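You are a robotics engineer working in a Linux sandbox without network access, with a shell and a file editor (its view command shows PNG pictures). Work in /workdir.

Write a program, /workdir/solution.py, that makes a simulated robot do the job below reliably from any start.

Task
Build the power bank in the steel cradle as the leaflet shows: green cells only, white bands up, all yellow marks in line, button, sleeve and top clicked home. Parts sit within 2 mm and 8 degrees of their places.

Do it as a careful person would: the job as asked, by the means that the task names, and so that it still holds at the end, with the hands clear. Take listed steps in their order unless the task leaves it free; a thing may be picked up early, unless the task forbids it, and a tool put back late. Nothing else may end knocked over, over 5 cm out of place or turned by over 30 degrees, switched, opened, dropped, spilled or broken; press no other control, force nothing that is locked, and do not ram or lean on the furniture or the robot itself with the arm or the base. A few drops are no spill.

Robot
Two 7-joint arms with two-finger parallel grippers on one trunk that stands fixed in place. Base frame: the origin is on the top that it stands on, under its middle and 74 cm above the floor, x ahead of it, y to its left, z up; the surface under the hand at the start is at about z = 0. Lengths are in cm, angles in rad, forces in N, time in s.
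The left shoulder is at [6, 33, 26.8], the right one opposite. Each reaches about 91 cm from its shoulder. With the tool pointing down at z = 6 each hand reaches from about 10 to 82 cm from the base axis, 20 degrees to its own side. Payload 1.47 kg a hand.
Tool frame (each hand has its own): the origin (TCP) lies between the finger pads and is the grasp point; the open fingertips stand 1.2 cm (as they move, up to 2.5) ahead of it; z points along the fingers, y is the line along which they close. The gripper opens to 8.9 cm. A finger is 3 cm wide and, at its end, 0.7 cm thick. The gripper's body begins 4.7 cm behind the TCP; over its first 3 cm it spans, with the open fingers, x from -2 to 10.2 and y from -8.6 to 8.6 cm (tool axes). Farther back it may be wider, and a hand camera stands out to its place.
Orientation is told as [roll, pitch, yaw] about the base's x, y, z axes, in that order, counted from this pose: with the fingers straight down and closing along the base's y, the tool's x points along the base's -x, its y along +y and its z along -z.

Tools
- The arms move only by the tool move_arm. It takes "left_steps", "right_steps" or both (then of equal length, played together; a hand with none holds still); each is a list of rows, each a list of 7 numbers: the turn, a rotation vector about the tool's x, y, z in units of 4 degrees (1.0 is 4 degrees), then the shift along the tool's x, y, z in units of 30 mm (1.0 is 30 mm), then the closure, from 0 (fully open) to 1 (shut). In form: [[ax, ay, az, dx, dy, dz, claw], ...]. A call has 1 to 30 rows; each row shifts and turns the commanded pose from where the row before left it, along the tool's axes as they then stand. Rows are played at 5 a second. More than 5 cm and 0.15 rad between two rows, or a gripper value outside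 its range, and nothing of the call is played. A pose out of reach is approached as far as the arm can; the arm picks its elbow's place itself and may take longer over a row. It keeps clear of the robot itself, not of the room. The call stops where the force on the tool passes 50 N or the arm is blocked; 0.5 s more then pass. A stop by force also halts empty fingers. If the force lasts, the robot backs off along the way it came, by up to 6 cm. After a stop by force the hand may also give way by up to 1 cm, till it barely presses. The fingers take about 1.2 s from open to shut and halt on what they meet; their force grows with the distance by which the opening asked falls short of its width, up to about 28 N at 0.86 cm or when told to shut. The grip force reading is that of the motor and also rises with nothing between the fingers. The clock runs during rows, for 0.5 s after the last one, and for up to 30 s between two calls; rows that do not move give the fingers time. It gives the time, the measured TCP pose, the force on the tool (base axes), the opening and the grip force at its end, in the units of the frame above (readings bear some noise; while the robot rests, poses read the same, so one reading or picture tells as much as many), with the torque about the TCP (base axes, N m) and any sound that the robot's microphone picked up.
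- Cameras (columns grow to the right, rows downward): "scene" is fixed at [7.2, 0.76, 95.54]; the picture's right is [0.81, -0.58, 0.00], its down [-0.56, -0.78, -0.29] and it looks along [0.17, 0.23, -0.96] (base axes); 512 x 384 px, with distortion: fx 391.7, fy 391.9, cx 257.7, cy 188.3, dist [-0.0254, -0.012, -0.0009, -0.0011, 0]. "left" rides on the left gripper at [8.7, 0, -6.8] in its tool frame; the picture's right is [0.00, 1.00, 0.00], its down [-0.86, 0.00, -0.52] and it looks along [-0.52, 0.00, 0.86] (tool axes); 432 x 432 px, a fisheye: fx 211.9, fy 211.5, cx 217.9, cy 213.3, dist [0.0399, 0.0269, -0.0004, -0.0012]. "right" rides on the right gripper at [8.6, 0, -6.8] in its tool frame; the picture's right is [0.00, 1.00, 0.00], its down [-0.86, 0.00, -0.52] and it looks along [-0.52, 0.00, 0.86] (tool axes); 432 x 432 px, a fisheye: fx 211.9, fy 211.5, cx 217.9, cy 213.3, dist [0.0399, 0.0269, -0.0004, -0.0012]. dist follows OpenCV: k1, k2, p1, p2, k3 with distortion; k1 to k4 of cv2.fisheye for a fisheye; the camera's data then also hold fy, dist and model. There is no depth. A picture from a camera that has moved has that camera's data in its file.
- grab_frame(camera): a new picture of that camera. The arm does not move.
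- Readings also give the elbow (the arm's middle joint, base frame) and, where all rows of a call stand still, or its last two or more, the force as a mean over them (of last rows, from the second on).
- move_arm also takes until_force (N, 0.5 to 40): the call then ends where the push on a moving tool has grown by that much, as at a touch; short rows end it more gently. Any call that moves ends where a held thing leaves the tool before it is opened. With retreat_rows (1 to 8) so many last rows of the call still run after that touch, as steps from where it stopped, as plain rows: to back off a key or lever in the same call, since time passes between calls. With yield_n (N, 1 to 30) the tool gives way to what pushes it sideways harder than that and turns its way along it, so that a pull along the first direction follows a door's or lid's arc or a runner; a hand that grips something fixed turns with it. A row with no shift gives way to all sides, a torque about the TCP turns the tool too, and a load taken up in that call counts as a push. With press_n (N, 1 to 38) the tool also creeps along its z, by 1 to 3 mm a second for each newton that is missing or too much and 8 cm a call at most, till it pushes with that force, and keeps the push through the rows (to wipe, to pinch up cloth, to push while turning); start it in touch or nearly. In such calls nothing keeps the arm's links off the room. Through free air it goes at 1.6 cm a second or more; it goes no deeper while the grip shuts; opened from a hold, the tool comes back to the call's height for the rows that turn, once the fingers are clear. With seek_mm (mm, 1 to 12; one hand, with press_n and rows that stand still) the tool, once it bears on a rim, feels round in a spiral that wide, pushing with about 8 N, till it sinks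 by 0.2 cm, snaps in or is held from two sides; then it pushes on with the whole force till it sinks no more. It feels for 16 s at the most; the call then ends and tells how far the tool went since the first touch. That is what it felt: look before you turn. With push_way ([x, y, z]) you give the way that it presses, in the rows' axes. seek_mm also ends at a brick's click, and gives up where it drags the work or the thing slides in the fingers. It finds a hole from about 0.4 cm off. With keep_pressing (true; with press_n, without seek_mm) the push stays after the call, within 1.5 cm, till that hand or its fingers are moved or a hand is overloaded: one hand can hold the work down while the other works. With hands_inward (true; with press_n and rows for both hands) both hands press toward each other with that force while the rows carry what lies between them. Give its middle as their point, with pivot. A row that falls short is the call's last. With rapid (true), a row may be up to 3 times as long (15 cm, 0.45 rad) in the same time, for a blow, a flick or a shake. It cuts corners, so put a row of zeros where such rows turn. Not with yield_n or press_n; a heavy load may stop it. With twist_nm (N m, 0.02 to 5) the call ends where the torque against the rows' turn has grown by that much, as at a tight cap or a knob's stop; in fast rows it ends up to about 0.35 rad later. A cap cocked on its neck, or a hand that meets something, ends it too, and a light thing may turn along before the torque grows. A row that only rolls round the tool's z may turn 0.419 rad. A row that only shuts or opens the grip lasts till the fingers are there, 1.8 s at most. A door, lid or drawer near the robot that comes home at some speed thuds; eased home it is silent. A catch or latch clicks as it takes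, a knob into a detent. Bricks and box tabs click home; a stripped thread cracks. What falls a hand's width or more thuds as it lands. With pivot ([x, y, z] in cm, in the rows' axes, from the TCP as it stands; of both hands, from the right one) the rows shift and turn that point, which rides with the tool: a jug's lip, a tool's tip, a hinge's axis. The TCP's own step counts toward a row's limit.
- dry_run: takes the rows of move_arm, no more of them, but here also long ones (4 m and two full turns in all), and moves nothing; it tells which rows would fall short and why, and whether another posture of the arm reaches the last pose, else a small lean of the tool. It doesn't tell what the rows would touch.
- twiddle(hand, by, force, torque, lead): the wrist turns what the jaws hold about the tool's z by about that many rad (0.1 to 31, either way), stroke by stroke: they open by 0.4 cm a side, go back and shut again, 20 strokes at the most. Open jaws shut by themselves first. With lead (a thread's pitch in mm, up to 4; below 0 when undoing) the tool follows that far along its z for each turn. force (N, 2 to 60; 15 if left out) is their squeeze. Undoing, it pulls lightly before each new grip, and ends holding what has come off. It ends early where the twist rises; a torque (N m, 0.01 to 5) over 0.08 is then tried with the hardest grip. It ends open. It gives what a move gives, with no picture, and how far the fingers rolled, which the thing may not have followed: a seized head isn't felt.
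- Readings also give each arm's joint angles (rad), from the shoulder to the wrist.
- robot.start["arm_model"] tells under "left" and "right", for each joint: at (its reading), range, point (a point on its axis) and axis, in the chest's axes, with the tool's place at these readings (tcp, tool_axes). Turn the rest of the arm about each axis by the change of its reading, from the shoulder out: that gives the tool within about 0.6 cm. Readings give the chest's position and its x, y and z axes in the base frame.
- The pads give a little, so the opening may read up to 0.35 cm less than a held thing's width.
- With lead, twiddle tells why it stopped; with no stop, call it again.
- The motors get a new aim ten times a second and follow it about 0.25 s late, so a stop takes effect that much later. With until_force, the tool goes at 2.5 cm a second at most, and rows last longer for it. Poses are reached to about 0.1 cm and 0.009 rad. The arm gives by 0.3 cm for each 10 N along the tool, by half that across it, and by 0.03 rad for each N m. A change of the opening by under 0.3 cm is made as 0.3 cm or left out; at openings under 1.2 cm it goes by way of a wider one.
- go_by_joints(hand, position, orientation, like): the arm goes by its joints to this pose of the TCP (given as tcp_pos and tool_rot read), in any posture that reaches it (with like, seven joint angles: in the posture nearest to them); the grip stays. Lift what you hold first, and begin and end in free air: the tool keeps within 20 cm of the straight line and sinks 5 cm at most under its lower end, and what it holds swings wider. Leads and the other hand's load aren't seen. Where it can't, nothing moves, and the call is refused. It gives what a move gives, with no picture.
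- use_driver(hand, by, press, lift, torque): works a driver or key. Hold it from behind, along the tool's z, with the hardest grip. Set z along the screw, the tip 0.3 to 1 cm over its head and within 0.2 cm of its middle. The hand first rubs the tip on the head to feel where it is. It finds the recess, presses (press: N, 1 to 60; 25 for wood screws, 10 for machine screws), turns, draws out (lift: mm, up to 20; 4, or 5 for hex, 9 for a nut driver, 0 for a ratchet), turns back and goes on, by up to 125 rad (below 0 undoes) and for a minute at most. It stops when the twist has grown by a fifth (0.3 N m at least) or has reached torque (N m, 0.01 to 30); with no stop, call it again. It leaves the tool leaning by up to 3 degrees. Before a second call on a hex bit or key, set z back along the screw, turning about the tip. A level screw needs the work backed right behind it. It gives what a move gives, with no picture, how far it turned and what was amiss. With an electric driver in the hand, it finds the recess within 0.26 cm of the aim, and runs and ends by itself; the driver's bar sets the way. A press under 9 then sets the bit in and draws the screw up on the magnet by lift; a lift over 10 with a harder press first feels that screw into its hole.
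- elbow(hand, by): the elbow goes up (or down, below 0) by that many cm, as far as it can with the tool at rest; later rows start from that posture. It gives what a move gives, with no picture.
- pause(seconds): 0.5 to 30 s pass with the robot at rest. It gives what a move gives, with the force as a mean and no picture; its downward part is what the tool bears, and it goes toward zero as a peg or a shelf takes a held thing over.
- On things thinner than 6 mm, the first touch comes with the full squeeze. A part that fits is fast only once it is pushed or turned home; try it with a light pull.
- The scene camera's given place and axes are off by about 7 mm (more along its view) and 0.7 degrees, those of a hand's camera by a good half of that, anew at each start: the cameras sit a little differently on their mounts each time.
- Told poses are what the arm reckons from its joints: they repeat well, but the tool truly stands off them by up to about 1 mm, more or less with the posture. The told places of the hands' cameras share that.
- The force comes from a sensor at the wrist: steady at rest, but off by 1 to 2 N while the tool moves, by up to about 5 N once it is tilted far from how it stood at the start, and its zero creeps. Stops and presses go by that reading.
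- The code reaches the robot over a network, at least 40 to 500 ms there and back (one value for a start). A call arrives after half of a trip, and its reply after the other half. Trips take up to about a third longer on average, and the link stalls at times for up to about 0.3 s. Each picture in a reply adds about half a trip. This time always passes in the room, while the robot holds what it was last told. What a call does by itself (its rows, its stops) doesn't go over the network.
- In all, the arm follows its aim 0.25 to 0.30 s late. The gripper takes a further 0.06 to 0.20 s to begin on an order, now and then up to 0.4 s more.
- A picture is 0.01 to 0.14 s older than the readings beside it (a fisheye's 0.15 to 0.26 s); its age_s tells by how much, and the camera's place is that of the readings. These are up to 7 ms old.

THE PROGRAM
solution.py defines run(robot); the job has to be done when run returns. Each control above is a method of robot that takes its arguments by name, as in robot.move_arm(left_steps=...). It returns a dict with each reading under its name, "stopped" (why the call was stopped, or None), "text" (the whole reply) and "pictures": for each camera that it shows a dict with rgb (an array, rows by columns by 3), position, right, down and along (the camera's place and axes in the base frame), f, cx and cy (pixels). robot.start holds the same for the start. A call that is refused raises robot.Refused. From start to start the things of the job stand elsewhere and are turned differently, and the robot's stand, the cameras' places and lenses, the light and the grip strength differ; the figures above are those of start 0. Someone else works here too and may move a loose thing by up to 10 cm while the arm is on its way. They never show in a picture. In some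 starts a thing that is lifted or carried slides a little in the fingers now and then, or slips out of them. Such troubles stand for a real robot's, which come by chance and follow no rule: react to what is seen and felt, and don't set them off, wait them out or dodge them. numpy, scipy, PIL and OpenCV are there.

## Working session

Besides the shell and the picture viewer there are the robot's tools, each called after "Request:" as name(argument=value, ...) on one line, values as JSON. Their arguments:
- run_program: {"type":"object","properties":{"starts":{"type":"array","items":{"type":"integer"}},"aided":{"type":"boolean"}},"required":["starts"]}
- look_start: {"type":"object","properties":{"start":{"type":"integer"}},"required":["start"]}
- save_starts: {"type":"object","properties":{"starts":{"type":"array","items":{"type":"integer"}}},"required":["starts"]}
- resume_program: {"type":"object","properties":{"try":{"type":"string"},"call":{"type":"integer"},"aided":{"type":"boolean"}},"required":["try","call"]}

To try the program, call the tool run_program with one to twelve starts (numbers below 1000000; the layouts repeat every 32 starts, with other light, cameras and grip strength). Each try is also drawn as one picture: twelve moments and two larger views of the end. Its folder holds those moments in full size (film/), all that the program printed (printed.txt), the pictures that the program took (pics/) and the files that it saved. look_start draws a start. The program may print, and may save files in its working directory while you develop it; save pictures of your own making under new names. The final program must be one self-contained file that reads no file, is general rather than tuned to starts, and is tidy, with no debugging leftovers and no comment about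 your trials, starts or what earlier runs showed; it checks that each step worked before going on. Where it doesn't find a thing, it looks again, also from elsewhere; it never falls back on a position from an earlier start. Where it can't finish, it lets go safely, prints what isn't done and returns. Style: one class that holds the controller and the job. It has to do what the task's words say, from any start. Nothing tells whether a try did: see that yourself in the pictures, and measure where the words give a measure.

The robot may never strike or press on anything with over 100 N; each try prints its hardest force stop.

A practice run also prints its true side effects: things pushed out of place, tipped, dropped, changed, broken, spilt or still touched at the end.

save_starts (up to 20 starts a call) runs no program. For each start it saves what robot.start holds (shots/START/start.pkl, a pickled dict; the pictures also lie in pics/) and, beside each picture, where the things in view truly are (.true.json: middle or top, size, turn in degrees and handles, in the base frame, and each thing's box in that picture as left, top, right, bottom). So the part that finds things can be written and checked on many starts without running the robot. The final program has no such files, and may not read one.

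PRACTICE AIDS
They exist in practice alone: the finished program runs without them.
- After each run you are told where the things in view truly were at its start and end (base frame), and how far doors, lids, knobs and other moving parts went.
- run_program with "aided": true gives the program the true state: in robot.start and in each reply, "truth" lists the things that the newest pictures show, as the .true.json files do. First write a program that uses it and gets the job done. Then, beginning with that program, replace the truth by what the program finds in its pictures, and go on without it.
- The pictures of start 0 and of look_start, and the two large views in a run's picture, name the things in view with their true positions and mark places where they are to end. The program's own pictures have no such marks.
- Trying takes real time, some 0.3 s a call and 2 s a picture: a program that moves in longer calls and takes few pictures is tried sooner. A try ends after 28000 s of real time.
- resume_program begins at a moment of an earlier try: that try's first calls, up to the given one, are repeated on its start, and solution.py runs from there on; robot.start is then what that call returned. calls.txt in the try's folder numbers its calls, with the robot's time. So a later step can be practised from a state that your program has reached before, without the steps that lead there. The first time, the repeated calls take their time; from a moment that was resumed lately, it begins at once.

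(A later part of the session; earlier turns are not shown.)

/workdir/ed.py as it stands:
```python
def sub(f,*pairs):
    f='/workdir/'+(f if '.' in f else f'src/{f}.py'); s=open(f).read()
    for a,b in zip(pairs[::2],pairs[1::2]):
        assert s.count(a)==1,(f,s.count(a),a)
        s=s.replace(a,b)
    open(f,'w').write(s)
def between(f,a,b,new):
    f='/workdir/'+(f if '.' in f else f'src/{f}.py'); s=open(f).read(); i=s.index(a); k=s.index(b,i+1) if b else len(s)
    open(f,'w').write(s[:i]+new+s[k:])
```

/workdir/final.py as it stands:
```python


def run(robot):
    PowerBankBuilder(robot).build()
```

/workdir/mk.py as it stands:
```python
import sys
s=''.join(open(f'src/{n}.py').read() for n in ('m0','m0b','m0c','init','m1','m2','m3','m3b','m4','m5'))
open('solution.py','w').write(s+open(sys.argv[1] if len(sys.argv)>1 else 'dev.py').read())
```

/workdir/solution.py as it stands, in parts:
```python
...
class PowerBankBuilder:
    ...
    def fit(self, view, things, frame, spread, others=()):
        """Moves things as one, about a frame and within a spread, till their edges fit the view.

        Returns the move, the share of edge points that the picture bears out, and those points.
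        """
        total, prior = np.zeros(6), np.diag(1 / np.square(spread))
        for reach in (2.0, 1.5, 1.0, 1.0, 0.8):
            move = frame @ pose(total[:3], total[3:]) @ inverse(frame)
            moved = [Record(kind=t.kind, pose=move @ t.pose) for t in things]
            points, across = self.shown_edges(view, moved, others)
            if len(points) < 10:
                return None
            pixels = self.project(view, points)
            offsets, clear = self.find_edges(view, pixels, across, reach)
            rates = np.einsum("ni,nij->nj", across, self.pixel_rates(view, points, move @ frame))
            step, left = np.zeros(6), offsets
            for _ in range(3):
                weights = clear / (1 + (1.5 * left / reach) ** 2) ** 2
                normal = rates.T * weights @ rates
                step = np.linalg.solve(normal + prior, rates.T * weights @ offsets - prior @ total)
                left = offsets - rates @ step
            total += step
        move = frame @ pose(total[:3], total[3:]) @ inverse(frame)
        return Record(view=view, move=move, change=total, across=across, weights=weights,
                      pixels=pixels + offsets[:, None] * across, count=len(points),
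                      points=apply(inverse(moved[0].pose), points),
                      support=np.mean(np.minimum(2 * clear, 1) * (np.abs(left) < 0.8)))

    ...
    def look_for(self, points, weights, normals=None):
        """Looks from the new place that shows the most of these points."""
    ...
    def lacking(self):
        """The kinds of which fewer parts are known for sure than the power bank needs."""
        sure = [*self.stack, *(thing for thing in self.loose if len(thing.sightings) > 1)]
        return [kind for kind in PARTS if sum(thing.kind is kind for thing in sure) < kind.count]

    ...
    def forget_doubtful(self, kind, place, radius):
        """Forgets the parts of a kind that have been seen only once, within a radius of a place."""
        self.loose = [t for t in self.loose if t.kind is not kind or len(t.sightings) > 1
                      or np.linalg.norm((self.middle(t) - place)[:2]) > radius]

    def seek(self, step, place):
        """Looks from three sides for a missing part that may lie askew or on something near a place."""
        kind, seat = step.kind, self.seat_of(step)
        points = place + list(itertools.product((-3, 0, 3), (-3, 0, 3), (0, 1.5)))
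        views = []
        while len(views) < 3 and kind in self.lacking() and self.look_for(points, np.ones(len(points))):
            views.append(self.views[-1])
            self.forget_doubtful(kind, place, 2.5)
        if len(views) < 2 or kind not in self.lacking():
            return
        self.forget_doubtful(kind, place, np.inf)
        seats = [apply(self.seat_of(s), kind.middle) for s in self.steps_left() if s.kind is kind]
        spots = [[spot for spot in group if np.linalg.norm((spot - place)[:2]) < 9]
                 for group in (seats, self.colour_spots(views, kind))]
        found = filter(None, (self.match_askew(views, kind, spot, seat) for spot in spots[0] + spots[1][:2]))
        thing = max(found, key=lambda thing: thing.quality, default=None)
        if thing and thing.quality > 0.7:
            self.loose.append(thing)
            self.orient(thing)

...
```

```bash
cd /workdir && cat src/m1.py
```

```text
    # ------------------------------------------------------------------ the link to the robot

    def call(self, control, **arguments):
        reply = getattr(self.robot, control)(**arguments)
        self.state.update(reply)
        if "snap" in reply["text"]:
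            self.clicked.add(self.step.kind.name)
        return reply

    def reading(self, name, hand=None):
        return np.array(self.state[f"{hand or self.hand}_{name}"], float)

    def joints(self, hand=None):
        return self.reading("joint angles", hand)

    def tool(self, hand=None):
        turn = Rotation.from_euler("xyz", self.reading("tool_rot", hand)).as_matrix()
        return pose(self.reading("tcp_pos", hand), turn @ TOOL_DOWN)

    def opening(self, hand=None):
        return float(np.clip(self.reading("opening", hand), 0, FULL_OPENING))

    def rows(self, goal, step=2.0):
        """Rows of move_arm for the straight line from the tool's pose to the goal."""
        here = self.tool()
        turn, shift = turn_between(here, goal), goal[:3, 3] - here[:3, 3]
        count = int(min(29, max(np.linalg.norm(shift) / step, np.linalg.norm(turn) / 0.1))) + 1
        rows = []
        for i in range(count):
            axes = here[:3, :3] @ Rotation.from_rotvec(turn * i / count).as_matrix()
            row = [*np.degrees(turn / count) / 4, *axes.T @ shift / count / 3, self.claw[self.hand]]
            rows.append([float(value) for value in row])
        return rows

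    def play(self, rows, **options):
        return self.call("move_arm", **{f"{self.hand}_steps": rows}, **options)

    def still(self, count):
        return [[0.0] * 6 + [self.claw[self.hand]] for _ in range(count)]

    def line(self, goal, step=2.0, **options):
        return self.play(self.rows(goal, step), **options)

    def set_fingers(self, opening):
        self.claw[self.hand] = float(np.clip(1 - opening / FULL_OPENING, 0, 1))
        return self.play(self.still(2))

    # ------------------------------------------------------------------ kinematics

    def read_arm(self, hand):
        """The arm's joint axes, tool pose and body with all joints at zero."""
        model = self.robot.start["arm_model"][hand]
        chest = pose(self.state["chest position"], np.transpose(self.state["chest axes"]))
        arm = Record(limits=np.array(model["range"]), points=apply(chest, model["point"]),
                     axes=np.array(model["axis"]) @ chest[:3, :3].T,
                     tool=chest @ pose(model["tcp"], np.transpose(model["tool_axes"])),
                     usual=np.array(model["at"]), rest=None, trail=[], shunned=[])
        arm.limits[4] = np.clip(arm.limits[4], -FOREARM_ROLL, FOREARM_ROLL)
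        arm.axes /= np.linalg.norm(arm.axes, axis=1)[:, None]
        links = self.links(arm, -np.array([model["at"]]))[0]
        arm.points = np.array([apply(T, p) for T, p in zip(links[1:], arm.points)])
        arm.axes = np.round([T[:3, :3] @ a for T, a in zip(links[1:], arm.axes)])
        arm.tool = links[7] @ arm.tool
        arm.tool[:3, :3] = np.round(arm.tool[:3, :3])
        arm.foot = arm.points[0] * [1, 1, 0]
        mirror = [1, np.sign(arm.foot[1]), 1]
        parts = [beads(arm.foot + np.multiply(a, mirror), arm.foot + np.multiply(b, mirror), r)
                 for _, a, b, r in ARM_CAPSULES]
        arm.spheres = np.vstack(parts)
        arm.link = np.repeat([capsule[0] for capsule in ARM_CAPSULES], [len(p) for p in parts])
        return arm

    @staticmethod
    def links(arm, postures):
        """For each posture, the displacement of the foot and of each of the seven links."""
        moves = np.tile(np.eye(4), (len(postures), 8, 1, 1))
        for i, (axis, point) in enumerate(zip(arm.axes, arm.points)):
            joint = moves[:, i + 1].copy()
            joint[:, :3, :3] = spin(axis, postures[:, i])
            joint[:, :3, 3] = point - joint[:, :3, :3] @ point
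            moves[:, i + 1] = moves[:, i] @ joint
        return moves

    def tools_at(self, postures, hand=None):
        arm = self.arms[hand or self.hand]
        return self.links(arm, np.atleast_2d(postures))[:, 7] @ arm.tool

    def postures_for(self, goal, last_joint=None):
        """Postures that put the tool at the goal, in closed form for many last joint angles."""
        arm = self.arms[self.hand]
        shoulder, elbow, wrist = arm.points[[0, 3, 5]]
        way = arm.axes[0, 2]
        q7 = np.linspace(*arm.limits[6], 240) if last_joint is None else last_joint
        move = goal @ inverse(arm.tool)
        back = spin(arm.axes[6], -q7)
        R6 = move[:3, :3] @ back
        reach = shoulder - apply(move, back @ (wrist - arm.points[6]) + arm.points[6])
        fore, upper = wrist - elbow, shoulder - elbow
        with np.errstate(invalid="ignore"):
            bend = (fore @ fore + upper @ upper - (reach ** 2).sum(1)) / 2
            bend = np.arccos(bend / np.linalg.norm(fore) / np.linalg.norm(upper))
            q4 = (np.arctan2(*upper[::2]) - np.arctan2(*fore[::2])) % (2 * np.pi) - bend
            u = np.einsum("nji,nj->ni", R6, reach)
            v = spin(arm.axes[3], -q4) @ upper - fore
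            spread = np.arccos(v[:, 2] / np.hypot(u[:, 0], u[:, 2]))
        found = []
        for wrist_side, shoulder_side in itertools.product((1, -1), repeat=2):
            q6 = np.arctan2(-u[:, 0], u[:, 2]) + wrist_side * spread
            w = np.einsum("nij,nj->ni", spin(arm.axes[5], q6), u)
            q5 = way * (np.arctan2(v[:, 1], v[:, 0]) - np.arctan2(w[:, 1], w[:, 0]))
            R3 = R6 @ spin(arm.axes[5], -q6) @ spin(arm.axes[4], -q5) @ spin(arm.axes[3], -q4)
            q2 = shoulder_side * np.arccos(np.clip(R3[:, 2, 2], -1, 1))
            q1 = way * np.arctan2(shoulder_side * R3[:, 1, 2], shoulder_side * R3[:, 0, 2])
            q3 = way * np.arctan2(shoulder_side * R3[:, 2, 1], -shoulder_side * R3[:, 2, 0])
            found.append(np.column_stack([wrap(q1), q2, wrap(q3), q4, wrap(q5), wrap(q6), q7]))
        found = np.vstack(found)
        return found[self.within_limits(found)]

    def within_limits(self, postures):
        low, high = self.arms[self.hand].limits.T
        return ((postures > low + 0.05) & (postures < high - 0.05)).all(1)

    def follow(self, postures, goal):
        """The postures after the least joint motion to a nearby goal, and which got there."""
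        arm = self.arms[self.hand]
        postures = postures.copy()
        for _ in range(4):
            links = self.links(arm, postures)
            tools = links[:, 7] @ arm.tool
            turn = Rotation.from_matrix(goal[:3, :3] @ tools[:, :3, :3].transpose(0, 2, 1))
            error = np.hstack([(goal[:3, 3] - tools[:, :3, 3]) / 20, turn.as_rotvec()])
            axes = np.einsum("nijk,ik->nij", links[:, 1:, :3, :3], arm.axes)
            points = np.einsum("nijk,ik->nij", links[:, 1:, :3, :3], arm.points)
            lever = tools[:, None, :3, 3] - points - links[:, 1:, :3, 3]
            J = np.concatenate([np.cross(axes, lever) / 20, axes], 2)
            normal = J.transpose(0, 2, 1) @ J + 1e-3 * np.eye(6)
            postures += (J @ np.linalg.solve(normal, error[..., None]))[..., 0]
        return postures, (np.abs(error).max(1) < 3e-3) & self.within_limits(postures)

    # ------------------------------------------------------------------ keeping clear

    @staticmethod
    def hand_spheres(opening):
        """The gripper and its camera as spheres in the tool frame, the finger pads last."""
        tip, pad = tip_ahead(opening), opening / 2
        body = [beads((0, -3, -6.9), (0, 3, -6.9), 2.3), beads((0, -2.5, -10), (0, 2.5, -10), 3.2),
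                beads((2, 0, -12.5), (8, 0, -8.5), 1.5), [[9.4, 0, -8.0, 2.6]]]
        pads = []
        for side in (1, -1):
            knuckle = (0, side * (pad + 2.6), tip - 6.1)
            body.append(beads((0, side * 3.5, -9.1), knuckle, 1.6))
            body.append(beads(knuckle, (0, side * (pad + 1.1), tip - 4.4), 1.4))
            for back, r in ((0.3, 0.38), (0.9, 0.4), (1.6, 0.45), (2.4, 0.5), (3.2, 0.6)):
                pads.append(np.linspace((r - 1.55, side * (pad + r), tip - back, r),
                                        (1.55 - r, side * (pad + r), tip - back, r), 4))
        return np.vstack(body), np.vstack(pads)

    def body_spheres(self, hand, posture=None):
        """An arm and its gripper as spheres in the base frame, as it stands or in a posture."""
        arm = self.arms[hand]
        links = self.links(arm, (self.joints(hand) if posture is None else posture)[None])[0]
        own = [[*apply(links[i], s[:3]), s[3]] for i, s in zip(arm.link, arm.spheres)]
        gripper = np.vstack(self.hand_spheres(self.opening(hand)))
        tool = self.tool(hand) if posture is None else links[7] @ arm.tool
        gripper[:, :3] = apply(tool, gripper[:, :3])
        return np.vstack([own, gripper])

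    def surroundings(self, opening, ignore=(), load=None):
        """All that a clearance test needs: the moving spheres and the things in their way."""
        body, pads = self.hand_spheres(opening)
        fine = pads if load is None else np.vstack([pads, load])
        boxes = [(thing.pose @ pose(solid.middle), solid.half)
                 for thing in self.others(self.held, *ignore) for solid in thing.kind.solids]
        other = OTHER[self.hand]
        fixed = np.vstack([self.body_spheres(other, self.arms[other].rest),
                           *(beads(*capsule) for capsule in MAST_CAPSULES)])
        feet = np.vstack([beads(arm.foot + a, arm.foot + b, radius)
                          for arm in self.arms.values() for a, b, radius in FOOT_CAPSULES])
        moving = np.vstack([body, fine])
        return Record(spheres=moving, fine=np.arange(len(moving)) >= len(body),
                      fixed=fixed, feet=feet,
                      into=np.reshape([inverse(T) for T, _ in boxes], (-1, 4, 4)),
                      half=np.reshape([half for _, half in boxes], (-1, 3)))

    @staticmethod
    def box_gaps(centres, world):
        """Distance from each point to the nearest box."""
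        into = world.into[:, :3].astype(np.float32)
        local = centres.reshape(-1, 3).astype(np.float32) @ into[:, :, :3].reshape(-1, 3).T
        beyond = np.abs(local.reshape(len(local), len(into), 3) + into[:, :, 3]) - world.half.astype("f")
        np.maximum(beyond, 0, out=beyond)
        squares = np.einsum("nbk,nbk->nb", beyond, beyond).min(1, initial=1e4)
        return np.sqrt(squares).reshape(centres.shape[:-1])

    @staticmethod
    def sphere_gaps(a, a_radii, b, b_radii):
        """Least gap between two sets of spheres, for each posture."""
        square = ((a * a).sum(-1)[..., None] + (b * b).sum(-1)[..., None, :]
                  - 2 * a @ np.swapaxes(b, -1, -2))
        return (np.sqrt(np.maximum(square, 0)) - a_radii[:, None] - b_radii).min((-1, -2))

    def hand_room(self, tools, world):
        """Spare room (cm) round the gripper and its load; below zero it is too close."""
        centres = world.spheres[:, :3] @ tools[:, :3, :3].transpose(0, 2, 1) + tools[:, None, :3, 3]
        gaps = self.box_gaps(centres, world)
        gaps = np.where(world.fine, gaps, np.minimum(gaps, centres[..., 2]))
        return (gaps - world.spheres[:, 3] - np.where(world.fine, 0.15, 0.5)).min(1)

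    def handiness(self, postures, links):
        """How far (about cm) postures are from a low elbow, a wound-up shoulder or a raised tool."""
        arm = self.arms[self.hand]
        elbow = links[:, 4, 2] @ np.r_[arm.points[3], 1]
        tools = links[:, 7] @ arm.tool
        return np.min([elbow - np.interp(postures[:, 3], (1.0, 1.8), (33, 42)),
                       15 * (2.5 - np.abs(postures[:, 0] + postures[:, 2])),
                       30 * (-tools[:, 2, 2] - 0.1), tools[:, 0, 3] + 12], axis=0)

    def arm_room(self, postures, world):
        """Spare room (cm) between the arm and the room, the other arm and itself."""
        arm = self.arms[self.hand]
        links = self.links(arm, postures)
        tools = links[:, 7] @ arm.tool
        chosen = ~world.fine | (np.arange(len(world.fine)) % 3 == 0)
        gripper = (world.spheres - np.outer(world.fine, (0, 0, 0, FINGER_LEEWAY)))[chosen]
        own = links[:, arm.link]
        centres = np.concatenate([
            (own[..., :3, :3] @ arm.spheres[:, :3, None])[..., 0] + own[..., :3, 3],
            gripper[:, :3] @ tools[:, :3, :3].transpose(0, 2, 1) + tools[:, None, :3, 3]], 1)
        radii = np.concatenate([arm.spheres[:, 3], gripper[:, 3]])
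        link = np.concatenate([arm.link, np.full(len(gripper), 7)])
        swing = (link > 1) & (link < 7)
        gaps = np.minimum(self.box_gaps(centres[:, swing], world), centres[:, swing, 2] - 0.7)
        room = (gaps - radii[swing] - np.where(link[swing] < 5, ELBOW_GAP, WRIST_GAP)).min(1)
        room = np.minimum(room, self.handiness(postures, links))
        near = world.fixed[np.linalg.norm(world.fixed[:, :2] - arm.foot[:2], axis=1) < 85]
        for outer, fixed in ((link > 1, near), (link > 4, world.feet)):
            room = np.minimum(room, self.sphere_gaps(centres[:, outer], radii[outer],
                                                     fixed[:, :3], fixed[:, 3]) - 2.5)
        for outer, inner in ((link >= 6, link <= 3), (link == 5, link <= 2), (link == 7, link == 4),
                             (link == 7, (link == 5) & (radii > 3.9)), (link == 3, link == 0)):
            room = np.minimum(room, self.sphere_gaps(centres[:, outer], radii[outer],
                                                     centres[:, inner], radii[inner]) - SELF_GAP)
        for shunned in arm.shunned:
            room = np.minimum(room, 20 * (np.abs((postures - shunned) * JOINT_WEIGHTS).max(1) - 0.15))
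        return room

    def posture_along(self, way, world, near):
        """The roomiest handy posture at way[0] from which the tool can go that way, or None."""
        if self.hand_room(np.array(way), world).min() < 0:
            return None
        postures = self.postures_for(way[-1])
        effort = np.linalg.norm((postures - near) * JOINT_WEIGHTS, axis=1)
        postures = postures[np.argsort(effort)][:480:3]
        room = np.full(len(postures), 4.0)
        low, high = self.arms[self.hand].limits.T
        for goal in way[::-1]:
            if len(postures):
                before = postures
                postures, good = self.follow(before, goal)
                slack = 15 * np.minimum(postures - low, high - postures).min(1)
                room = np.minimum(np.minimum(room, slack), self.arm_room(postures, world))
                good &= (room > LEAST_ROOM) & (np.abs(postures - before).max(1) < 0.4)
                postures, room = postures[good], room[good]
        if not len(postures):
            return None
        cost = (np.linalg.norm((postures - near) * JOINT_WEIGHTS, axis=1)
                + 2 * (1 - room / 4) ** 2 + 3 * np.maximum(0.5 - room, 0))
        return Record(posture=postures[cost.argmin()], cost=cost.min(), room=room[cost.argmin()])

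    def route(self, start, goal, world):
        """Postures to pass through, by two trees grown toward each other; None if there is none."""
        def spare(postures):
            tools = self.tools_at(postures)
            lowest = (tools[:, 2, :3] @ world.spheres[:, :3].T + tools[:, 2, 3:] - world.spheres[:, 3]).min(1)
            lean = np.arccos(np.clip(-tools[:, 2, 2], -1, 1))
            return np.min([self.arm_room(postures, world), self.hand_room(tools, world) - 1.0,
                           lowest - CLEAR_HEIGHT + 1.0, 20 * (most_lean + 0.7 * freedom - lean),
                           highest + 35 * freedom - tools[:, 2, 3]], axis=0)

        ends, freedom = np.array([start, goal]), 0.0
        most_lean = np.arccos(np.clip(-self.tools_at(ends)[:, 2, 2], -1, 1)).max() + 0.35
        highest = self.tools_at(ends)[:, 2, 3].max() + 8
        allowed = np.minimum(spare(ends), 0) - 0.05

        def free_share(a, b, slack=0.0):
            count = int(np.abs((b - a) * JOINT_WEIGHTS).max() / 0.03) + 2
            postures = np.linspace(a, b, count)
            away = np.abs((postures[:, None] - ends) * JOINT_WEIGHTS).max(2)
            needed = (allowed * np.clip(1.5 - away / 0.3, 0, 1)).min(1) - slack
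            for first in range(0, count, 20):
                part = slice(first, first + 20)
                blocked = np.flatnonzero(spare(postures[part]) < needed[part])
                if len(blocked):
                    return max(first + blocked[0] - 2, 0) / (count - 1)
            return 1.0

        def grow(tree, target, slack=0.0):
            tips = np.array([branch[-1] for branch in tree])
            branch = tree[np.linalg.norm((tips - target) * JOINT_WEIGHTS, axis=1).argmin()]
            share = free_share(branch[-1], target, slack)
            if share > 0:
                branch = branch + [branch[-1] + share * (target - branch[-1])]
                tree.append(branch)
            return branch, share == 1

        low, high = self.arms[self.hand].limits.T
        trees, path = ([[start]], [[goal]]), [start, goal]
        trail = self.arms[self.hand].trail[::-1]  # the way the arm came is tried early, and again later
        way_back = {**dict(zip(range(0, 22, 2), trail)), **dict(zip(range(400, 460, 2), trail))}
        if free_share(start, goal) == 1:
            return path
        for attempt in range(1500):
            freedom, tree, slack = min(1.0, attempt / 400), trees[attempt % 2], 0.0
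            if attempt in way_back:
                target, slack = way_back[attempt], 0.6 * freedom
            elif attempt > 60 and attempt % 4 < 2:
                target = tree[self.random.integers(len(tree))][-1] + self.random.normal(0, 0.3, 7)
            else:
                target = start + self.random.uniform(-0.1, 1.1) * (goal - start)
                target += self.random.normal(0, min(0.08 + attempt / 100, 0.5 + freedom), 7)
            near, _ = grow(tree, np.clip(target, low + 0.06, high - 0.06), slack)
            far, met = grow(trees[1 - attempt % 2], near[-1])
            if met:
                path = (near + far[-2::-1])[::-1 if attempt % 2 else 1]
                break
        else:
            return None
        short = [path.pop(0)]
        while path:
            last = next((i for i in range(len(path) - 1, 0, -1)
                         if free_share(short[-1], path[i]) == 1), 0)
            short.append(path[last])
            path = path[last + 1:]
        return short

    def move_joints(self, posture, halvings=2):
        """One short leg of a route; tells whether the arm has taken that posture."""
        T, before = self.tools_at(posture)[0], self.joints()
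        angles = Rotation.from_matrix(T[:3, :3] @ TOOL_DOWN).as_euler("xyz")
        try:
            reply = self.call("go_by_joints", hand=self.hand, position=T[:3, 3].tolist(),
                              orientation=angles.tolist(), like=posture.tolist())
        except self.robot.Refused:
            if halvings:
                return all(self.move_joints(part, halvings - 1) for part in ((before + posture) / 2, posture))
            self.arms[self.hand].shunned.append(posture)
            return False
        self.arms[self.hand].trail.append(before)
        self.check_hold()
        if reply["stopped"] and "left the tool" not in reply["stopped"]:
            self.arms[self.hand].shunned.append(0.5 * (self.joints() + posture))
            self.move_joints(before)
            return False
        off = self.joints() - posture
        if abs(posture[1]) < 0.15:  # with the upper arm upright, joints 1 and 3 share one axis
            off[[0, 2]] = off[0] + off[2]
        return not reply["stopped"] and np.abs(off).max() < 0.3

    def travel(self, goal, world):
        """Takes the arm to a posture by a free route, in short legs that keep to that route."""
        for _ in range(4):
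            path = self.route(self.joints(), goal, world)
            if path is None:
                break
            legs = [np.linspace(a, b, int(np.abs((b - a) * JOINT_WEIGHTS).max() / 0.6) + 2)[1:]
                    for a, b in zip(path, path[1:])]
            if all(self.move_joints(posture) for posture in np.vstack(legs)):
                return
        self.arms[self.hand].shunned.append(goal)
        raise Setback("there is no free route for the arm")
```

```bash
cd /workdir && python3 - <<'E'
from ed import *
sub('m4','''        while len(views) < 3 and kind in self.lacking() and self.look_for(points, np.ones(len(points))):
            views.append(self.views[-1])
            self.forget_doubtful(kind, place, 2.5)
''','''        for _ in range(3):
            self.forget_doubtful(kind, place, 2.5)
            if kind in self.lacking() and self.look_for(points, np.ones(len(points))):
                views.append(self.views[-1])
''')
E
python3 mk.py final.py; awk 'length>110' solution.py | head; python3 -c "import solution"; cp solution.py runs/031_sol.py
```

```text
(no output)
```

Request:
run_program(starts=[5024,5025,5026,5027,5028,5029,5030,5031,5032,5033,5034,5035])

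```text
start 5024: the program ran to its end; ended at 1183 s after 588 calls; force stops 0; side effects: none; picture: runs/031_start5024/film.png
truly, at the start (base frame, cm): black cell shell middle [23.2, 45.0, 1.8], turned 160.0 degrees; green cell middle [31.9, 18.5, 3.3], turned -103.0 degrees; green cell middle [12.8, 8.4, 3.3], turned 173.0 degrees; green cell middle [45.5, 5.2, 3.3], turned 73.0 degrees; green cell middle [21.5, 20.6, 3.3], turned -174.0 degrees; white contact cap middle [26.5, 16.5, 0.8], turned -95.0 degrees; blue charge board middle [21.5, 30.0, 0.8], turned -176.0 degrees; orange button middle [34.1, 44.2, 0.6], turned -165.0 degrees; teal sleeve middle [14.5, 20.6, 2.7], turned 66.0 degrees; black top cap middle [41.9, 23.7, 0.6], turned -91.0 degrees; rusty cell middle [33.4, 9.0, 3.8], turned -90.0 degrees; bench meter middle [46.1, -13.5, 4.0], turned -90.0 degrees; yellow test plug middle [34.1, 2.6, 0.6], turned -90.0 degrees; power bank leaflet middle [58.6, 25.6, 13.3], turned -90.0 degrees; wooden cell stand middle [29.1, 9.0, 1.1], turned -90.0 degrees; yellow test plug middle [34.1, -8.6, 0.6], turned -90.0 degrees
truly, at the end (base frame, cm): black cell shell middle [32.6, 27.0, 3.4], turned -90.0 degrees; blue charge board middle [32.6, 27.0, 9.4], turned -91.0 degrees; orange button middle [31.8, 27.0, 9.8], turned 135.0 degrees; teal sleeve middle [32.6, 27.0, 6.9], turned 90.0 degrees; black top cap middle [32.6, 27.0, 9.7], turned -90.0 degrees
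Setback: the sleeve slipped out of the fingers.
Setback: the sleeve is not where it was.
The power bank is built.

start 5025: the program ran to its end; ended at 630 s after 357 calls; force stops 0; side effects: none; picture: runs/031_start5025/film.png
truly, at the start (base frame, cm): black cell shell middle [41.9, 46.0, 1.8], turned 92.0 degrees; green cell middle [49.8, 26.6, 3.3], turned 129.0 degrees; green cell middle [54.4, 44.5, 3.3], turned 40.0 degrees; green cell middle [48.1, 40.2, 3.3], turned 129.0 degrees; green cell middle [58.0, 21.0, 3.3], turned -137.0 degrees; white contact cap middle [68.9, 27.9, 0.8], turned -46.0 degrees; blue charge board middle [39.1, 32.9, 0.8], turned -72.0 degrees; orange button middle [49.3, 44.6, 0.6], turned -9.0 degrees; teal sleeve middle [56.7, 51.6, 2.7], turned 134.0 degrees; black top cap middle [71.0, 42.9, 0.6], turned 111.0 degrees; wiring chart middle [38.9, -27.6, 14.0], turned -135.0 degrees; phone tester middle [18.1, -25.9, 4.7], turned -135.0 degrees; bench supply middle [27.6, -16.3, 4.0], turned -135.0 degrees; bench meter middle [37.2, -6.8, 4.0], turned -135.0 degrees; steel cradle middle [56.3, 31.4, 1.2], turned -135.0 degrees; red test plug middle [17.5, -9.6, 0.6], turned -135.0 degrees
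truly, at the end (base frame, cm): black cell shell middle [56.2, 31.4, 3.4], turned -135.0 degrees; blue charge board middle [56.2, 31.4, 9.4], turned -135.0 degrees; orange button middle [55.6, 32.0, 9.8], turned -25.0 degrees; teal sleeve middle [56.2, 31.4, 6.9], turned 135.0 degrees; black top cap middle [56.2, 31.4, 9.7], turned -135.0 degrees; wiring chart middle [38.9, -27.6, 14.0], turned -135.0 degrees; bench supply middle [27.6, -16.3, 4.0], turned -135.0 degrees
The power bank is built.

start 5026: the program ran to its end; ended at 782 s after 418 calls; force stops 0; side effects: none; picture: runs/031_start5026/film.png
truly, at the start (base frame, cm): black cell shell middle [15.5, 22.7, 1.8], turned 28.0 degrees; green cell middle [35.7, 35.5, 3.3], turned 7.0 degrees; green cell middle [25.0, 43.7, 3.3], turned 0.0 degrees; green cell middle [42.3, 43.8, 3.3], turned 121.0 degrees; green cell middle [23.2, 18.4, 3.3], turned -70.0 degrees; white contact cap middle [32.6, 16.2, 0.8], turned -173.0 degrees; blue charge board middle [32.1, 47.0, 0.8], turned 44.0 degrees; orange button middle [38.7, 43.1, 0.6], turned -84.0 degrees; teal sleeve middle [22.4, 34.8, 2.7], turned -107.0 degrees; black top cap middle [3.3, 12.5, 0.6], turned -59.0 degrees; bench meter middle [46.1, -13.5, 4.0], turned -90.0 degrees; rusty cell middle [33.4, 9.0, 3.8], turned -90.0 degrees; yellow test plug middle [34.1, 2.6, 0.6], turned -90.0 degrees; yellow test plug middle [34.1, -8.6, 0.6], turned -90.0 degrees; wooden cell stand middle [29.1, 9.0, 1.1], turned -90.0 degrees; blue test plug middle [34.1, -13.4, 0.6], turned -90.0 degrees
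truly, at the end (base frame, cm): black cell shell middle [32.6, 27.0, 3.4], turned -90.0 degrees; blue charge board middle [32.6, 27.1, 9.4], turned -90.0 degrees; orange button middle [31.8, 27.1, 9.8], turned 36.0 degrees; teal sleeve middle [32.6, 27.0, 6.9], turned 0.0 degrees; black top cap middle [32.6, 27.0, 9.7], turned -90.0 degrees
The power bank is built.

start 5027: the program ran to its end; ended at 826 s after 429 calls; force stops 0; side effects: none; picture: runs/031_start5027/film.png
truly, at the start (base frame, cm): black cell shell middle [38.3, 43.2, 1.8], turned -5.0 degrees; green cell middle [61.0, 42.4, 3.3], turned 169.0 degrees; green cell middle [43.9, 27.1, 3.3], turned 71.0 degrees; green cell middle [43.0, 51.8, 3.3], turned 87.0 degrees; green cell middle [67.7, 30.2, 3.3], turned -140.0 degrees; white contact cap middle [72.3, 36.5, 0.8], turned -30.0 degrees; blue charge board middle [47.3, 46.2, 0.8], turned -57.0 degrees; orange button middle [55.5, 50.3, 0.6], turned -104.0 degrees; teal sleeve middle [42.8, 35.1, 2.7], turned -112.0 degrees; black top cap middle [53.2, 20.4, 0.6], turned 119.0 degrees; wiring chart middle [38.9, -27.6, 14.0], turned -135.0 degrees; bench supply middle [27.6, -16.3, 4.0], turned -135.0 degrees; phone tester middle [18.1, -25.9, 4.7], turned -135.0 degrees; bench meter middle [37.2, -6.8, 4.0], turned -135.0 degrees; steel cradle middle [56.3, 31.4, 1.2], turned -135.0 degrees; red test plug middle [17.5, -9.6, 0.6], turned -135.0 degrees
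truly, at the end (base frame, cm): black cell shell middle [56.3, 31.4, 3.4], turned -135.0 degrees; blue charge board middle [56.2, 31.4, 9.4], turned -135.0 degrees; orange button middle [55.6, 32.0, 9.8], turned -119.0 degrees; teal sleeve middle [56.3, 31.4, 6.9], turned -135.0 degrees; black top cap middle [56.3, 31.4, 9.7], turned -135.0 degrees; wiring chart middle [38.9, -27.6, 14.0], turned -135.0 degrees; bench supply middle [27.6, -16.3, 4.0], turned -135.0 degrees
Setback: the cell slipped out of the fingers.
Setback: the cell is not where it was.
The power bank is built.

start 5028: the program ran to its end; ended at 1224 s after 622 calls; force stops 0; side effects: none; picture: runs/031_start5028/film.png
truly, at the start (base frame, cm): black cell shell middle [41.5, 49.1, 1.8], turned 36.0 degrees; green cell middle [53.7, 15.7, 3.3], turned -119.0 degrees; green cell middle [63.2, 43.3, 3.3], turned -50.0 degrees; green cell middle [50.7, 37.2, 3.3], turned 166.0 degrees; green cell middle [49.9, 21.4, 3.3], turned -127.0 degrees; white contact cap middle [30.9, 32.8, 0.8], turned -61.0 degrees; blue charge board middle [47.1, 43.1, 0.8], turned 144.0 degrees; orange button middle [48.5, 26.3, 0.6], turned -62.0 degrees; teal sleeve middle [72.8, 41.3, 2.7], turned 145.0 degrees; black top cap middle [66.8, 34.2, 0.6], turned 118.0 degrees; wiring chart middle [38.9, -27.6, 14.0], turned -135.0 degrees; phone tester middle [18.1, -25.9, 4.7], turned -135.0 degrees; bench supply middle [27.6, -16.3, 4.0], turned -135.0 degrees; bench meter middle [37.2, -6.8, 4.0], turned -135.0 degrees; steel cradle middle [56.3, 31.4, 1.2], turned -135.0 degrees; red test plug middle [17.5, -9.6, 0.6], turned -135.0 degrees
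truly, at the end (base frame, cm): black cell shell middle [56.2, 31.4, 3.4], turned -135.0 degrees; blue charge board middle [56.2, 31.3, 9.4], turned -135.0 degrees; orange button middle [55.6, 31.9, 9.8], turned -87.0 degrees; teal sleeve middle [56.2, 31.4, 6.9], turned 135.0 degrees; black top cap middle [56.2, 31.4, 9.7], turned -135.0 degrees; wiring chart middle [38.9, -27.6, 14.0], turned -135.0 degrees; bench supply middle [27.6, -16.3, 4.0], turned -135.0 degrees
Setback: the shell is not where it was.
Setback: the shell slipped out of the fingers.
Setback: the shell slipped out of the fingers.
Setback: the cell slipped out of the fingers.
The power bank is built.

start 5029: the program ran to its end; ended at 889 s after 456 calls; force stops 0; side effects: none; picture: runs/031_start5029/film.png
truly, at the start (base frame, cm): black cell shell middle [35.6, 44.7, 1.8], turned 85.0 degrees; green cell middle [31.3, 14.4, 3.3], turned 26.0 degrees; green cell middle [47.8, 6.3, 3.3], turned 100.0 degrees; green cell middle [35.2, 14.4, 3.3], turned 15.0 degrees; green cell middle [42.3, 23.4, 3.3], turned 102.0 degrees; white contact cap middle [40.7, 37.6, 0.8], turned -1.0 degrees; blue charge board middle [5.0, 16.1, 0.8], turned 100.0 degrees; orange button middle [28.9, 40.0, 0.6], turned -111.0 degrees; teal sleeve middle [21.1, 37.5, 2.7], turned 100.0 degrees; black top cap middle [21.8, 17.4, 0.6], turned -71.0 degrees; rusty cell middle [33.4, 9.0, 3.8], turned -90.0 degrees; yellow test plug middle [34.1, 2.6, 0.6], turned -90.0 degrees; wooden cell stand middle [29.1, 9.0, 1.1], turned -90.0 degrees; bench meter middle [46.1, -13.5, 4.0], turned -90.0 degrees; steel cradle middle [32.6, 27.0, 1.2], turned -90.0 degrees; yellow test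 plug middle [34.1, -8.6, 0.6], turned -90.0 degrees
truly, at the end (base frame, cm): black cell shell middle [32.6, 27.0, 3.4], turned -90.0 degrees; blue charge board middle [32.5, 27.1, 9.4], turned -90.0 degrees; orange button middle [31.7, 27.1, 9.8], turned 99.0 degrees; teal sleeve middle [32.6, 27.0, 6.9], turned -180.0 degrees; black top cap middle [32.6, 27.0, 9.7], turned -90.0 degrees
Setback: there is no free route for the arm.
The power bank is built.

start 5030: the program ran to its end; ended at 811 s after 428 calls; force stops 0; side effects: none; picture: runs/031_start5030/film.png
truly, at the start (base frame, cm): black cell shell middle [36.6, 59.4, 1.8], turned -22.0 degrees; green cell middle [39.7, 38.7, 3.3], turned 134.0 degrees; green cell middle [25.5, 20.1, 3.3], turned 113.0 degrees; green cell middle [42.3, 50.5, 3.3], turned -77.0 degrees; green cell middle [41.1, 19.6, 3.3], turned 54.0 degrees; white contact cap middle [20.5, 59.1, 0.8], turned 169.0 degrees; blue charge board middle [12.7, 52.3, 0.8], turned 99.0 degrees; orange button middle [20.1, 35.0, 0.6], turned -10.0 degrees; teal sleeve middle [25.7, 69.8, 2.7], turned -103.0 degrees; black top cap middle [18.2, 44.0, 0.6], turned -115.0 degrees; bench meter middle [46.1, 6.5, 4.0], turned -90.0 degrees; bench supply middle [46.1, -7.0, 4.0], turned -90.0 degrees; blue test plug middle [34.1, 6.6, 0.6], turned -90.0 degrees; yellow test plug middle [34.1, 11.4, 0.6], turned -90.0 degrees; blue test plug middle [34.1, -4.6, 0.6], turned -90.0 degrees; wiring chart middle [62.0, -7.0, 14.0], turned -90.0 degrees
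truly, at the end (base frame, cm): black cell shell middle [32.6, 47.0, 3.4], turned -90.0 degrees; blue charge board middle [32.5, 46.9, 9.4], turned -90.0 degrees; orange button middle [31.7, 46.9, 9.8], turned 142.0 degrees; teal sleeve middle [32.6, 47.0, 6.9], turned -90.0 degrees; black top cap middle [32.6, 47.0, 9.7], turned -90.0 degrees
The power bank is built.

start 5031: the program ran to its end; ended at 818 s after 418 calls; force stops 0; side effects: none; picture: runs/031_start5031/film.png
truly, at the start (base frame, cm): black cell shell middle [40.2, 53.8, 1.8], turned 77.0 degrees; green cell middle [45.6, 38.2, 3.3], turned -34.0 degrees; green cell middle [47.3, 19.9, 3.3], turned -54.0 degrees; green cell middle [31.9, 33.1, 3.3], turned 147.0 degrees; green cell middle [70.5, 31.0, 3.3], turned 63.0 degrees; white contact cap middle [58.2, 50.6, 0.8], turned 90.0 degrees; blue charge board middle [47.0, 44.7, 0.8], turned -145.0 degrees; teal sleeve middle [65.2, 41.5, 2.7], turned -139.0 degrees; black top cap middle [41.9, 32.5, 0.6], turned -156.0 degrees; wiring chart middle [38.9, -27.6, 14.0], turned -135.0 degrees; phone tester middle [18.1, -25.9, 4.7], turned -135.0 degrees; bench supply middle [27.6, -16.3, 4.0], turned -135.0 degrees; steel cradle middle [56.3, 31.4, 1.2], turned -135.0 degrees; wooden cell stand middle [41.1, 21.1, 1.1], turned -135.0 degrees; rusty cell middle [44.1, 18.1, 3.8], turned -135.0 degrees; bench meter middle [37.2, -6.8, 4.0], turned -135.0 degrees
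truly, at the end (base frame, cm): black cell shell middle [56.2, 31.4, 3.4], turned -135.0 degrees; blue charge board middle [56.2, 31.4, 9.4], turned -135.0 degrees; orange button middle [55.6, 32.0, 9.8], turned -94.0 degrees; teal sleeve middle [56.2, 31.4, 6.9], turned -135.0 degrees; black top cap middle [56.2, 31.4, 9.7], turned -136.0 degrees; wiring chart middle [38.9, -27.6, 14.0], turned -135.0 degrees; bench supply middle [27.6, -16.3, 4.0], turned -135.0 degrees
Setback: the cap is not where it was.
Setback: the board is not where it was.
Setback: the board slipped out of the fingers.
The power bank is built.

start 5032: the program ran to its end; ended at 1143 s after 541 calls; force stops 0; side effects: none; picture: runs/031_start5032/film.png
truly, at the start (base frame, cm): black cell shell middle [34.5, 36.4, 1.8], turned -81.0 degrees; green cell middle [36.8, 18.3, 3.3], turned 106.0 degrees; green cell middle [9.5, 23.7, 3.3], turned -171.0 degrees; green cell middle [15.0, 39.4, 3.3], turned 107.0 degrees; green cell middle [41.3, 17.6, 3.3], turned 36.0 degrees; white contact cap middle [16.7, 23.3, 0.8], turned 136.0 degrees; blue charge board middle [5.0, 11.0, 0.8], turned 67.0 degrees; orange button middle [23.3, 21.9, 0.6], turned 102.0 degrees; teal sleeve middle [42.0, 35.2, 2.7], turned 100.0 degrees; black top cap middle [25.0, 40.2, 0.6], turned -15.0 degrees; rusty cell middle [33.4, 9.0, 3.8], turned -90.0 degrees; bench meter middle [46.1, -13.5, 4.0], turned -90.0 degrees; yellow test plug middle [34.1, 2.6, 0.6], turned -90.0 degrees; wooden cell stand middle [29.1, 9.0, 1.1], turned -90.0 degrees; yellow test plug middle [34.1, -8.6, 0.6], turned -90.0 degrees; blue test plug middle [34.1, -13.4, 0.6], turned -90.0 degrees
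truly, at the end (base frame, cm): black cell shell middle [32.6, 27.0, 3.4], turned -90.0 degrees; blue charge board middle [32.5, 27.0, 9.4], turned -90.0 degrees; orange button middle [31.7, 27.0, 9.8], turned -49.0 degrees; teal sleeve middle [32.6, 27.0, 6.9], turned 90.0 degrees; black top cap middle [32.6, 27.0, 9.7], turned -90.0 degrees
The power bank is built.

start 5033: the program ran to its end; ended at 739 s after 435 calls; force stops 0; side effects: none; picture: runs/031_start5033/film.png
truly, at the start (base frame, cm): black cell shell middle [40.9, 51.1, 1.8], turned 90.0 degrees; green cell middle [50.3, 23.0, 3.3], turned -94.0 degrees; green cell middle [24.9, 38.0, 3.3], turned -24.0 degrees; green cell middle [66.2, 25.0, 3.3], turned -139.0 degrees; green cell middle [55.4, 44.5, 3.3], turned -37.0 degrees; white contact cap middle [64.7, 37.6, 0.8], turned -179.0 degrees; blue charge board middle [61.1, 22.9, 0.8], turned 132.0 degrees; orange button middle [28.5, 32.3, 0.6], turned -129.0 degrees; teal sleeve middle [45.2, 35.4, 2.7], turned 9.0 degrees; black top cap middle [55.5, 56.9, 0.6], turned 170.0 degrees; wiring chart middle [38.9, -27.6, 14.0], turned -135.0 degrees; bench supply middle [27.6, -16.3, 4.0], turned -135.0 degrees; phone tester middle [18.1, -25.9, 4.7], turned -135.0 degrees; bench meter middle [37.2, -6.8, 4.0], turned -135.0 degrees; steel cradle middle [56.3, 31.4, 1.2], turned -135.0 degrees; red test plug middle [17.5, -9.6, 0.6], turned -135.0 degrees
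truly, at the end (base frame, cm): black cell shell middle [56.3, 31.4, 3.4], turned -135.0 degrees; blue charge board middle [56.3, 31.3, 9.4], turned -135.0 degrees; orange button middle [55.7, 31.8, 9.8], turned -172.0 degrees; teal sleeve middle [56.3, 31.4, 6.9], turned -46.0 degrees; black top cap middle [56.3, 31.4, 9.7], turned -136.0 degrees; wiring chart middle [38.9, -27.6, 14.0], turned -135.0 degrees; bench supply middle [27.6, -16.3, 4.0], turned -135.0 degrees
Setback: the button is not where it was.
Setback: the button is not where it was.
The power bank is built.

start 5034: the program ran to its end; ended at 637 s after 363 calls; force stops 0; side effects: none; picture: runs/031_start5034/film.png
truly, at the start (base frame, cm): black cell shell middle [55.9, 45.8, 1.8], turned -178.0 degrees; green cell middle [41.4, 30.9, 3.3], turned 135.0 degrees; green cell middle [40.2, 45.5, 3.3], turned -60.0 degrees; green cell middle [47.9, 34.5, 3.3], turned 114.0 degrees; green cell middle [36.5, 37.0, 3.3], turned -124.0 degrees; white contact cap middle [46.7, 43.3, 0.8], turned 113.0 degrees; blue charge board middle [46.8, 26.5, 0.8], turned -90.0 degrees; orange button middle [43.9, 32.9, 0.6], turned -35.0 degrees; teal sleeve middle [68.5, 42.1, 2.7], turned -11.0 degrees; black top cap middle [42.2, 52.9, 0.6], turned 119.0 degrees; wiring chart middle [38.9, -27.6, 14.0], turned -135.0 degrees; phone tester middle [18.1, -25.9, 4.7], turned -135.0 degrees; bench supply middle [27.6, -16.3, 4.0], turned -135.0 degrees; bench meter middle [37.2, -6.8, 4.0], turned -135.0 degrees; steel cradle middle [56.3, 31.4, 1.2], turned -135.0 degrees; wooden cell stand middle [41.1, 21.1, 1.1], turned -135.0 degrees
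truly, at the end (base frame, cm): black cell shell middle [56.2, 31.4, 3.4], turned -135.0 degrees; blue charge board middle [56.1, 31.4, 9.4], turned -135.0 degrees; orange button middle [55.6, 32.0, 9.8], turned -50.0 degrees; teal sleeve middle [56.2, 31.4, 6.9], turned -45.0 degrees; black top cap middle [56.2, 31.4, 9.7], turned -135.0 degrees; wiring chart middle [38.9, -27.6, 14.0], turned -135.0 degrees; bench supply middle [27.6, -16.3, 4.0], turned -135.0 degrees
The power bank is built.

start 5035: the program ran to its end; ended at 685 s after 397 calls; force stops 0; side effects: none; picture: runs/031_start5035/film.png
truly, at the start (base frame, cm): black cell shell middle [71.0, 44.4, 1.8], turned 58.0 degrees; green cell middle [32.8, 47.7, 3.3], turned -146.0 degrees; green cell middle [44.4, 30.3, 3.3], turned -84.0 degrees; green cell middle [35.8, 34.7, 3.3], turned 52.0 degrees; green cell middle [53.1, 53.3, 3.3], turned 115.0 degrees; white contact cap middle [66.6, 28.3, 0.8], turned -162.0 degrees; blue charge board middle [41.5, 41.2, 0.8], turned 5.0 degrees; orange button middle [47.6, 52.7, 0.6], turned -53.0 degrees; teal sleeve middle [61.7, 46.3, 2.7], turned -167.0 degrees; black top cap middle [76.9, 38.0, 0.6], turned 97.0 degrees; wiring chart middle [38.9, -27.6, 14.0], turned -135.0 degrees; phone tester middle [18.1, -25.9, 4.7], turned -135.0 degrees; bench supply middle [27.6, -16.3, 4.0], turned -135.0 degrees; steel cradle middle [56.3, 31.4, 1.2], turned -135.0 degrees; bench meter middle [37.2, -6.8, 4.0], turned -135.0 degrees; wooden cell stand middle [41.1, 21.1, 1.1], turned -135.0 degrees
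truly, at the end (base frame, cm): black cell shell middle [56.2, 31.4, 3.4], turned -135.0 degrees; blue charge board middle [56.2, 31.4, 9.4], turned -135.0 degrees; orange button middle [55.6, 32.0, 9.8], turned -69.0 degrees; teal sleeve middle [56.2, 31.4, 6.9], turned -135.0 degrees; black top cap middle [56.2, 31.4, 9.7], turned -135.0 degrees; wiring chart middle [38.9, -27.6, 14.0], turned -135.0 degrees; bench supply middle [27.6, -16.3, 4.0], turned -135.0 degrees
Setback: the shell is not where it was.
The power bank is built.
```

```bash
cd /workdir; ls runs/031_start5024 runs/031_start5024/film; ls runs/031_start5024/pics | head -5; ls runs/031_start5024/pics | wc -l; head -c 900 runs/031_start5024/calls.txt; echo; cat runs/031_start5024/printed.txt | head; cat runs/031_start5024/pics/$(ls runs/031_start5024/pics | grep json | sed -n 10p) | head -c 700
```

```text
runs/031_start5024:
calls.txt
film
film.png
pics
printed.txt
solution.py

runs/031_start5024/film:
00_0s.png
01_50s.png
02_80s.png
03_130s.png
04_192s.png
05_295s.png
06_368s.png
07_512s.png
08_703s.png
09_915s.png
10_1017s.png
11_1183s.png
000_left.json
000_left.png
000_right.json
000_right.png
000_scene.json
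250
1 7.8 s go_by_joints
2 9.9 s go_by_joints
3 15.1 s go_by_joints
4 16.4 s go_by_joints
5 17.6 s pause
6 17.7 s grab_frame
7 25.1 s go_by_joints
8 26.3 s pause
9 26.4 s grab_frame
10 33.2 s go_by_joints
11 34.5 s go_by_joints
12 35.6 s pause
13 35.8 s grab_frame
14 41.9 s go_by_joints
15 43.3 s go_by_joints
16 44.4 s pause
17 44.6 s grab_frame
18 49.5 s go_by_joints
19 51.2 s go_by_joints
20 52.4 s pause
21 52.5 s grab_frame
22 57.8 s go_by_joints
23 59.0 s pause
24 59.1 s grab_frame
25 65.7 s go_by_joints
26 66.8 s pause
27 67.0 s grab_frame
28 73.8 s go_by_joints
29 76.0 s go_by_joints
30 77.3 s go_by_joints
31 78.5 s go_by_joints
32 79.7 s pause
33 79.8 s grab_frame
34 87.6 s go_by_joints
35 88.7 s pause
36 88.9 s grab_frame
37 94.7 s go_by_joints
38 95.9 s pause
39 96.0 s grab_frame
40 103.5 s go_by_joints
41 104.6 s pause
42 104.8 s grab_frame
43 112.0 s go_by_joints
44 113.1 s pause

Setback: the sleeve slipped out of the fingers.
Setback: the sleeve is not where it was.
The power bank is built.
{"position": [36.08, 30.36, 21.77], "right": [-0.7045, -0.7097, 0.0021], "down": [-0.6051, 0.6022, 0.5209], "along": [-0.371, 0.3656, -0.8537], "f": 211.9, "cx": 217.9, "cy": 213.3, "fy": 211.5, "dist": [0.0399, 0.0269, -0.0004, -0.0012], "model": "fisheye", "age_s": 0.232}
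```

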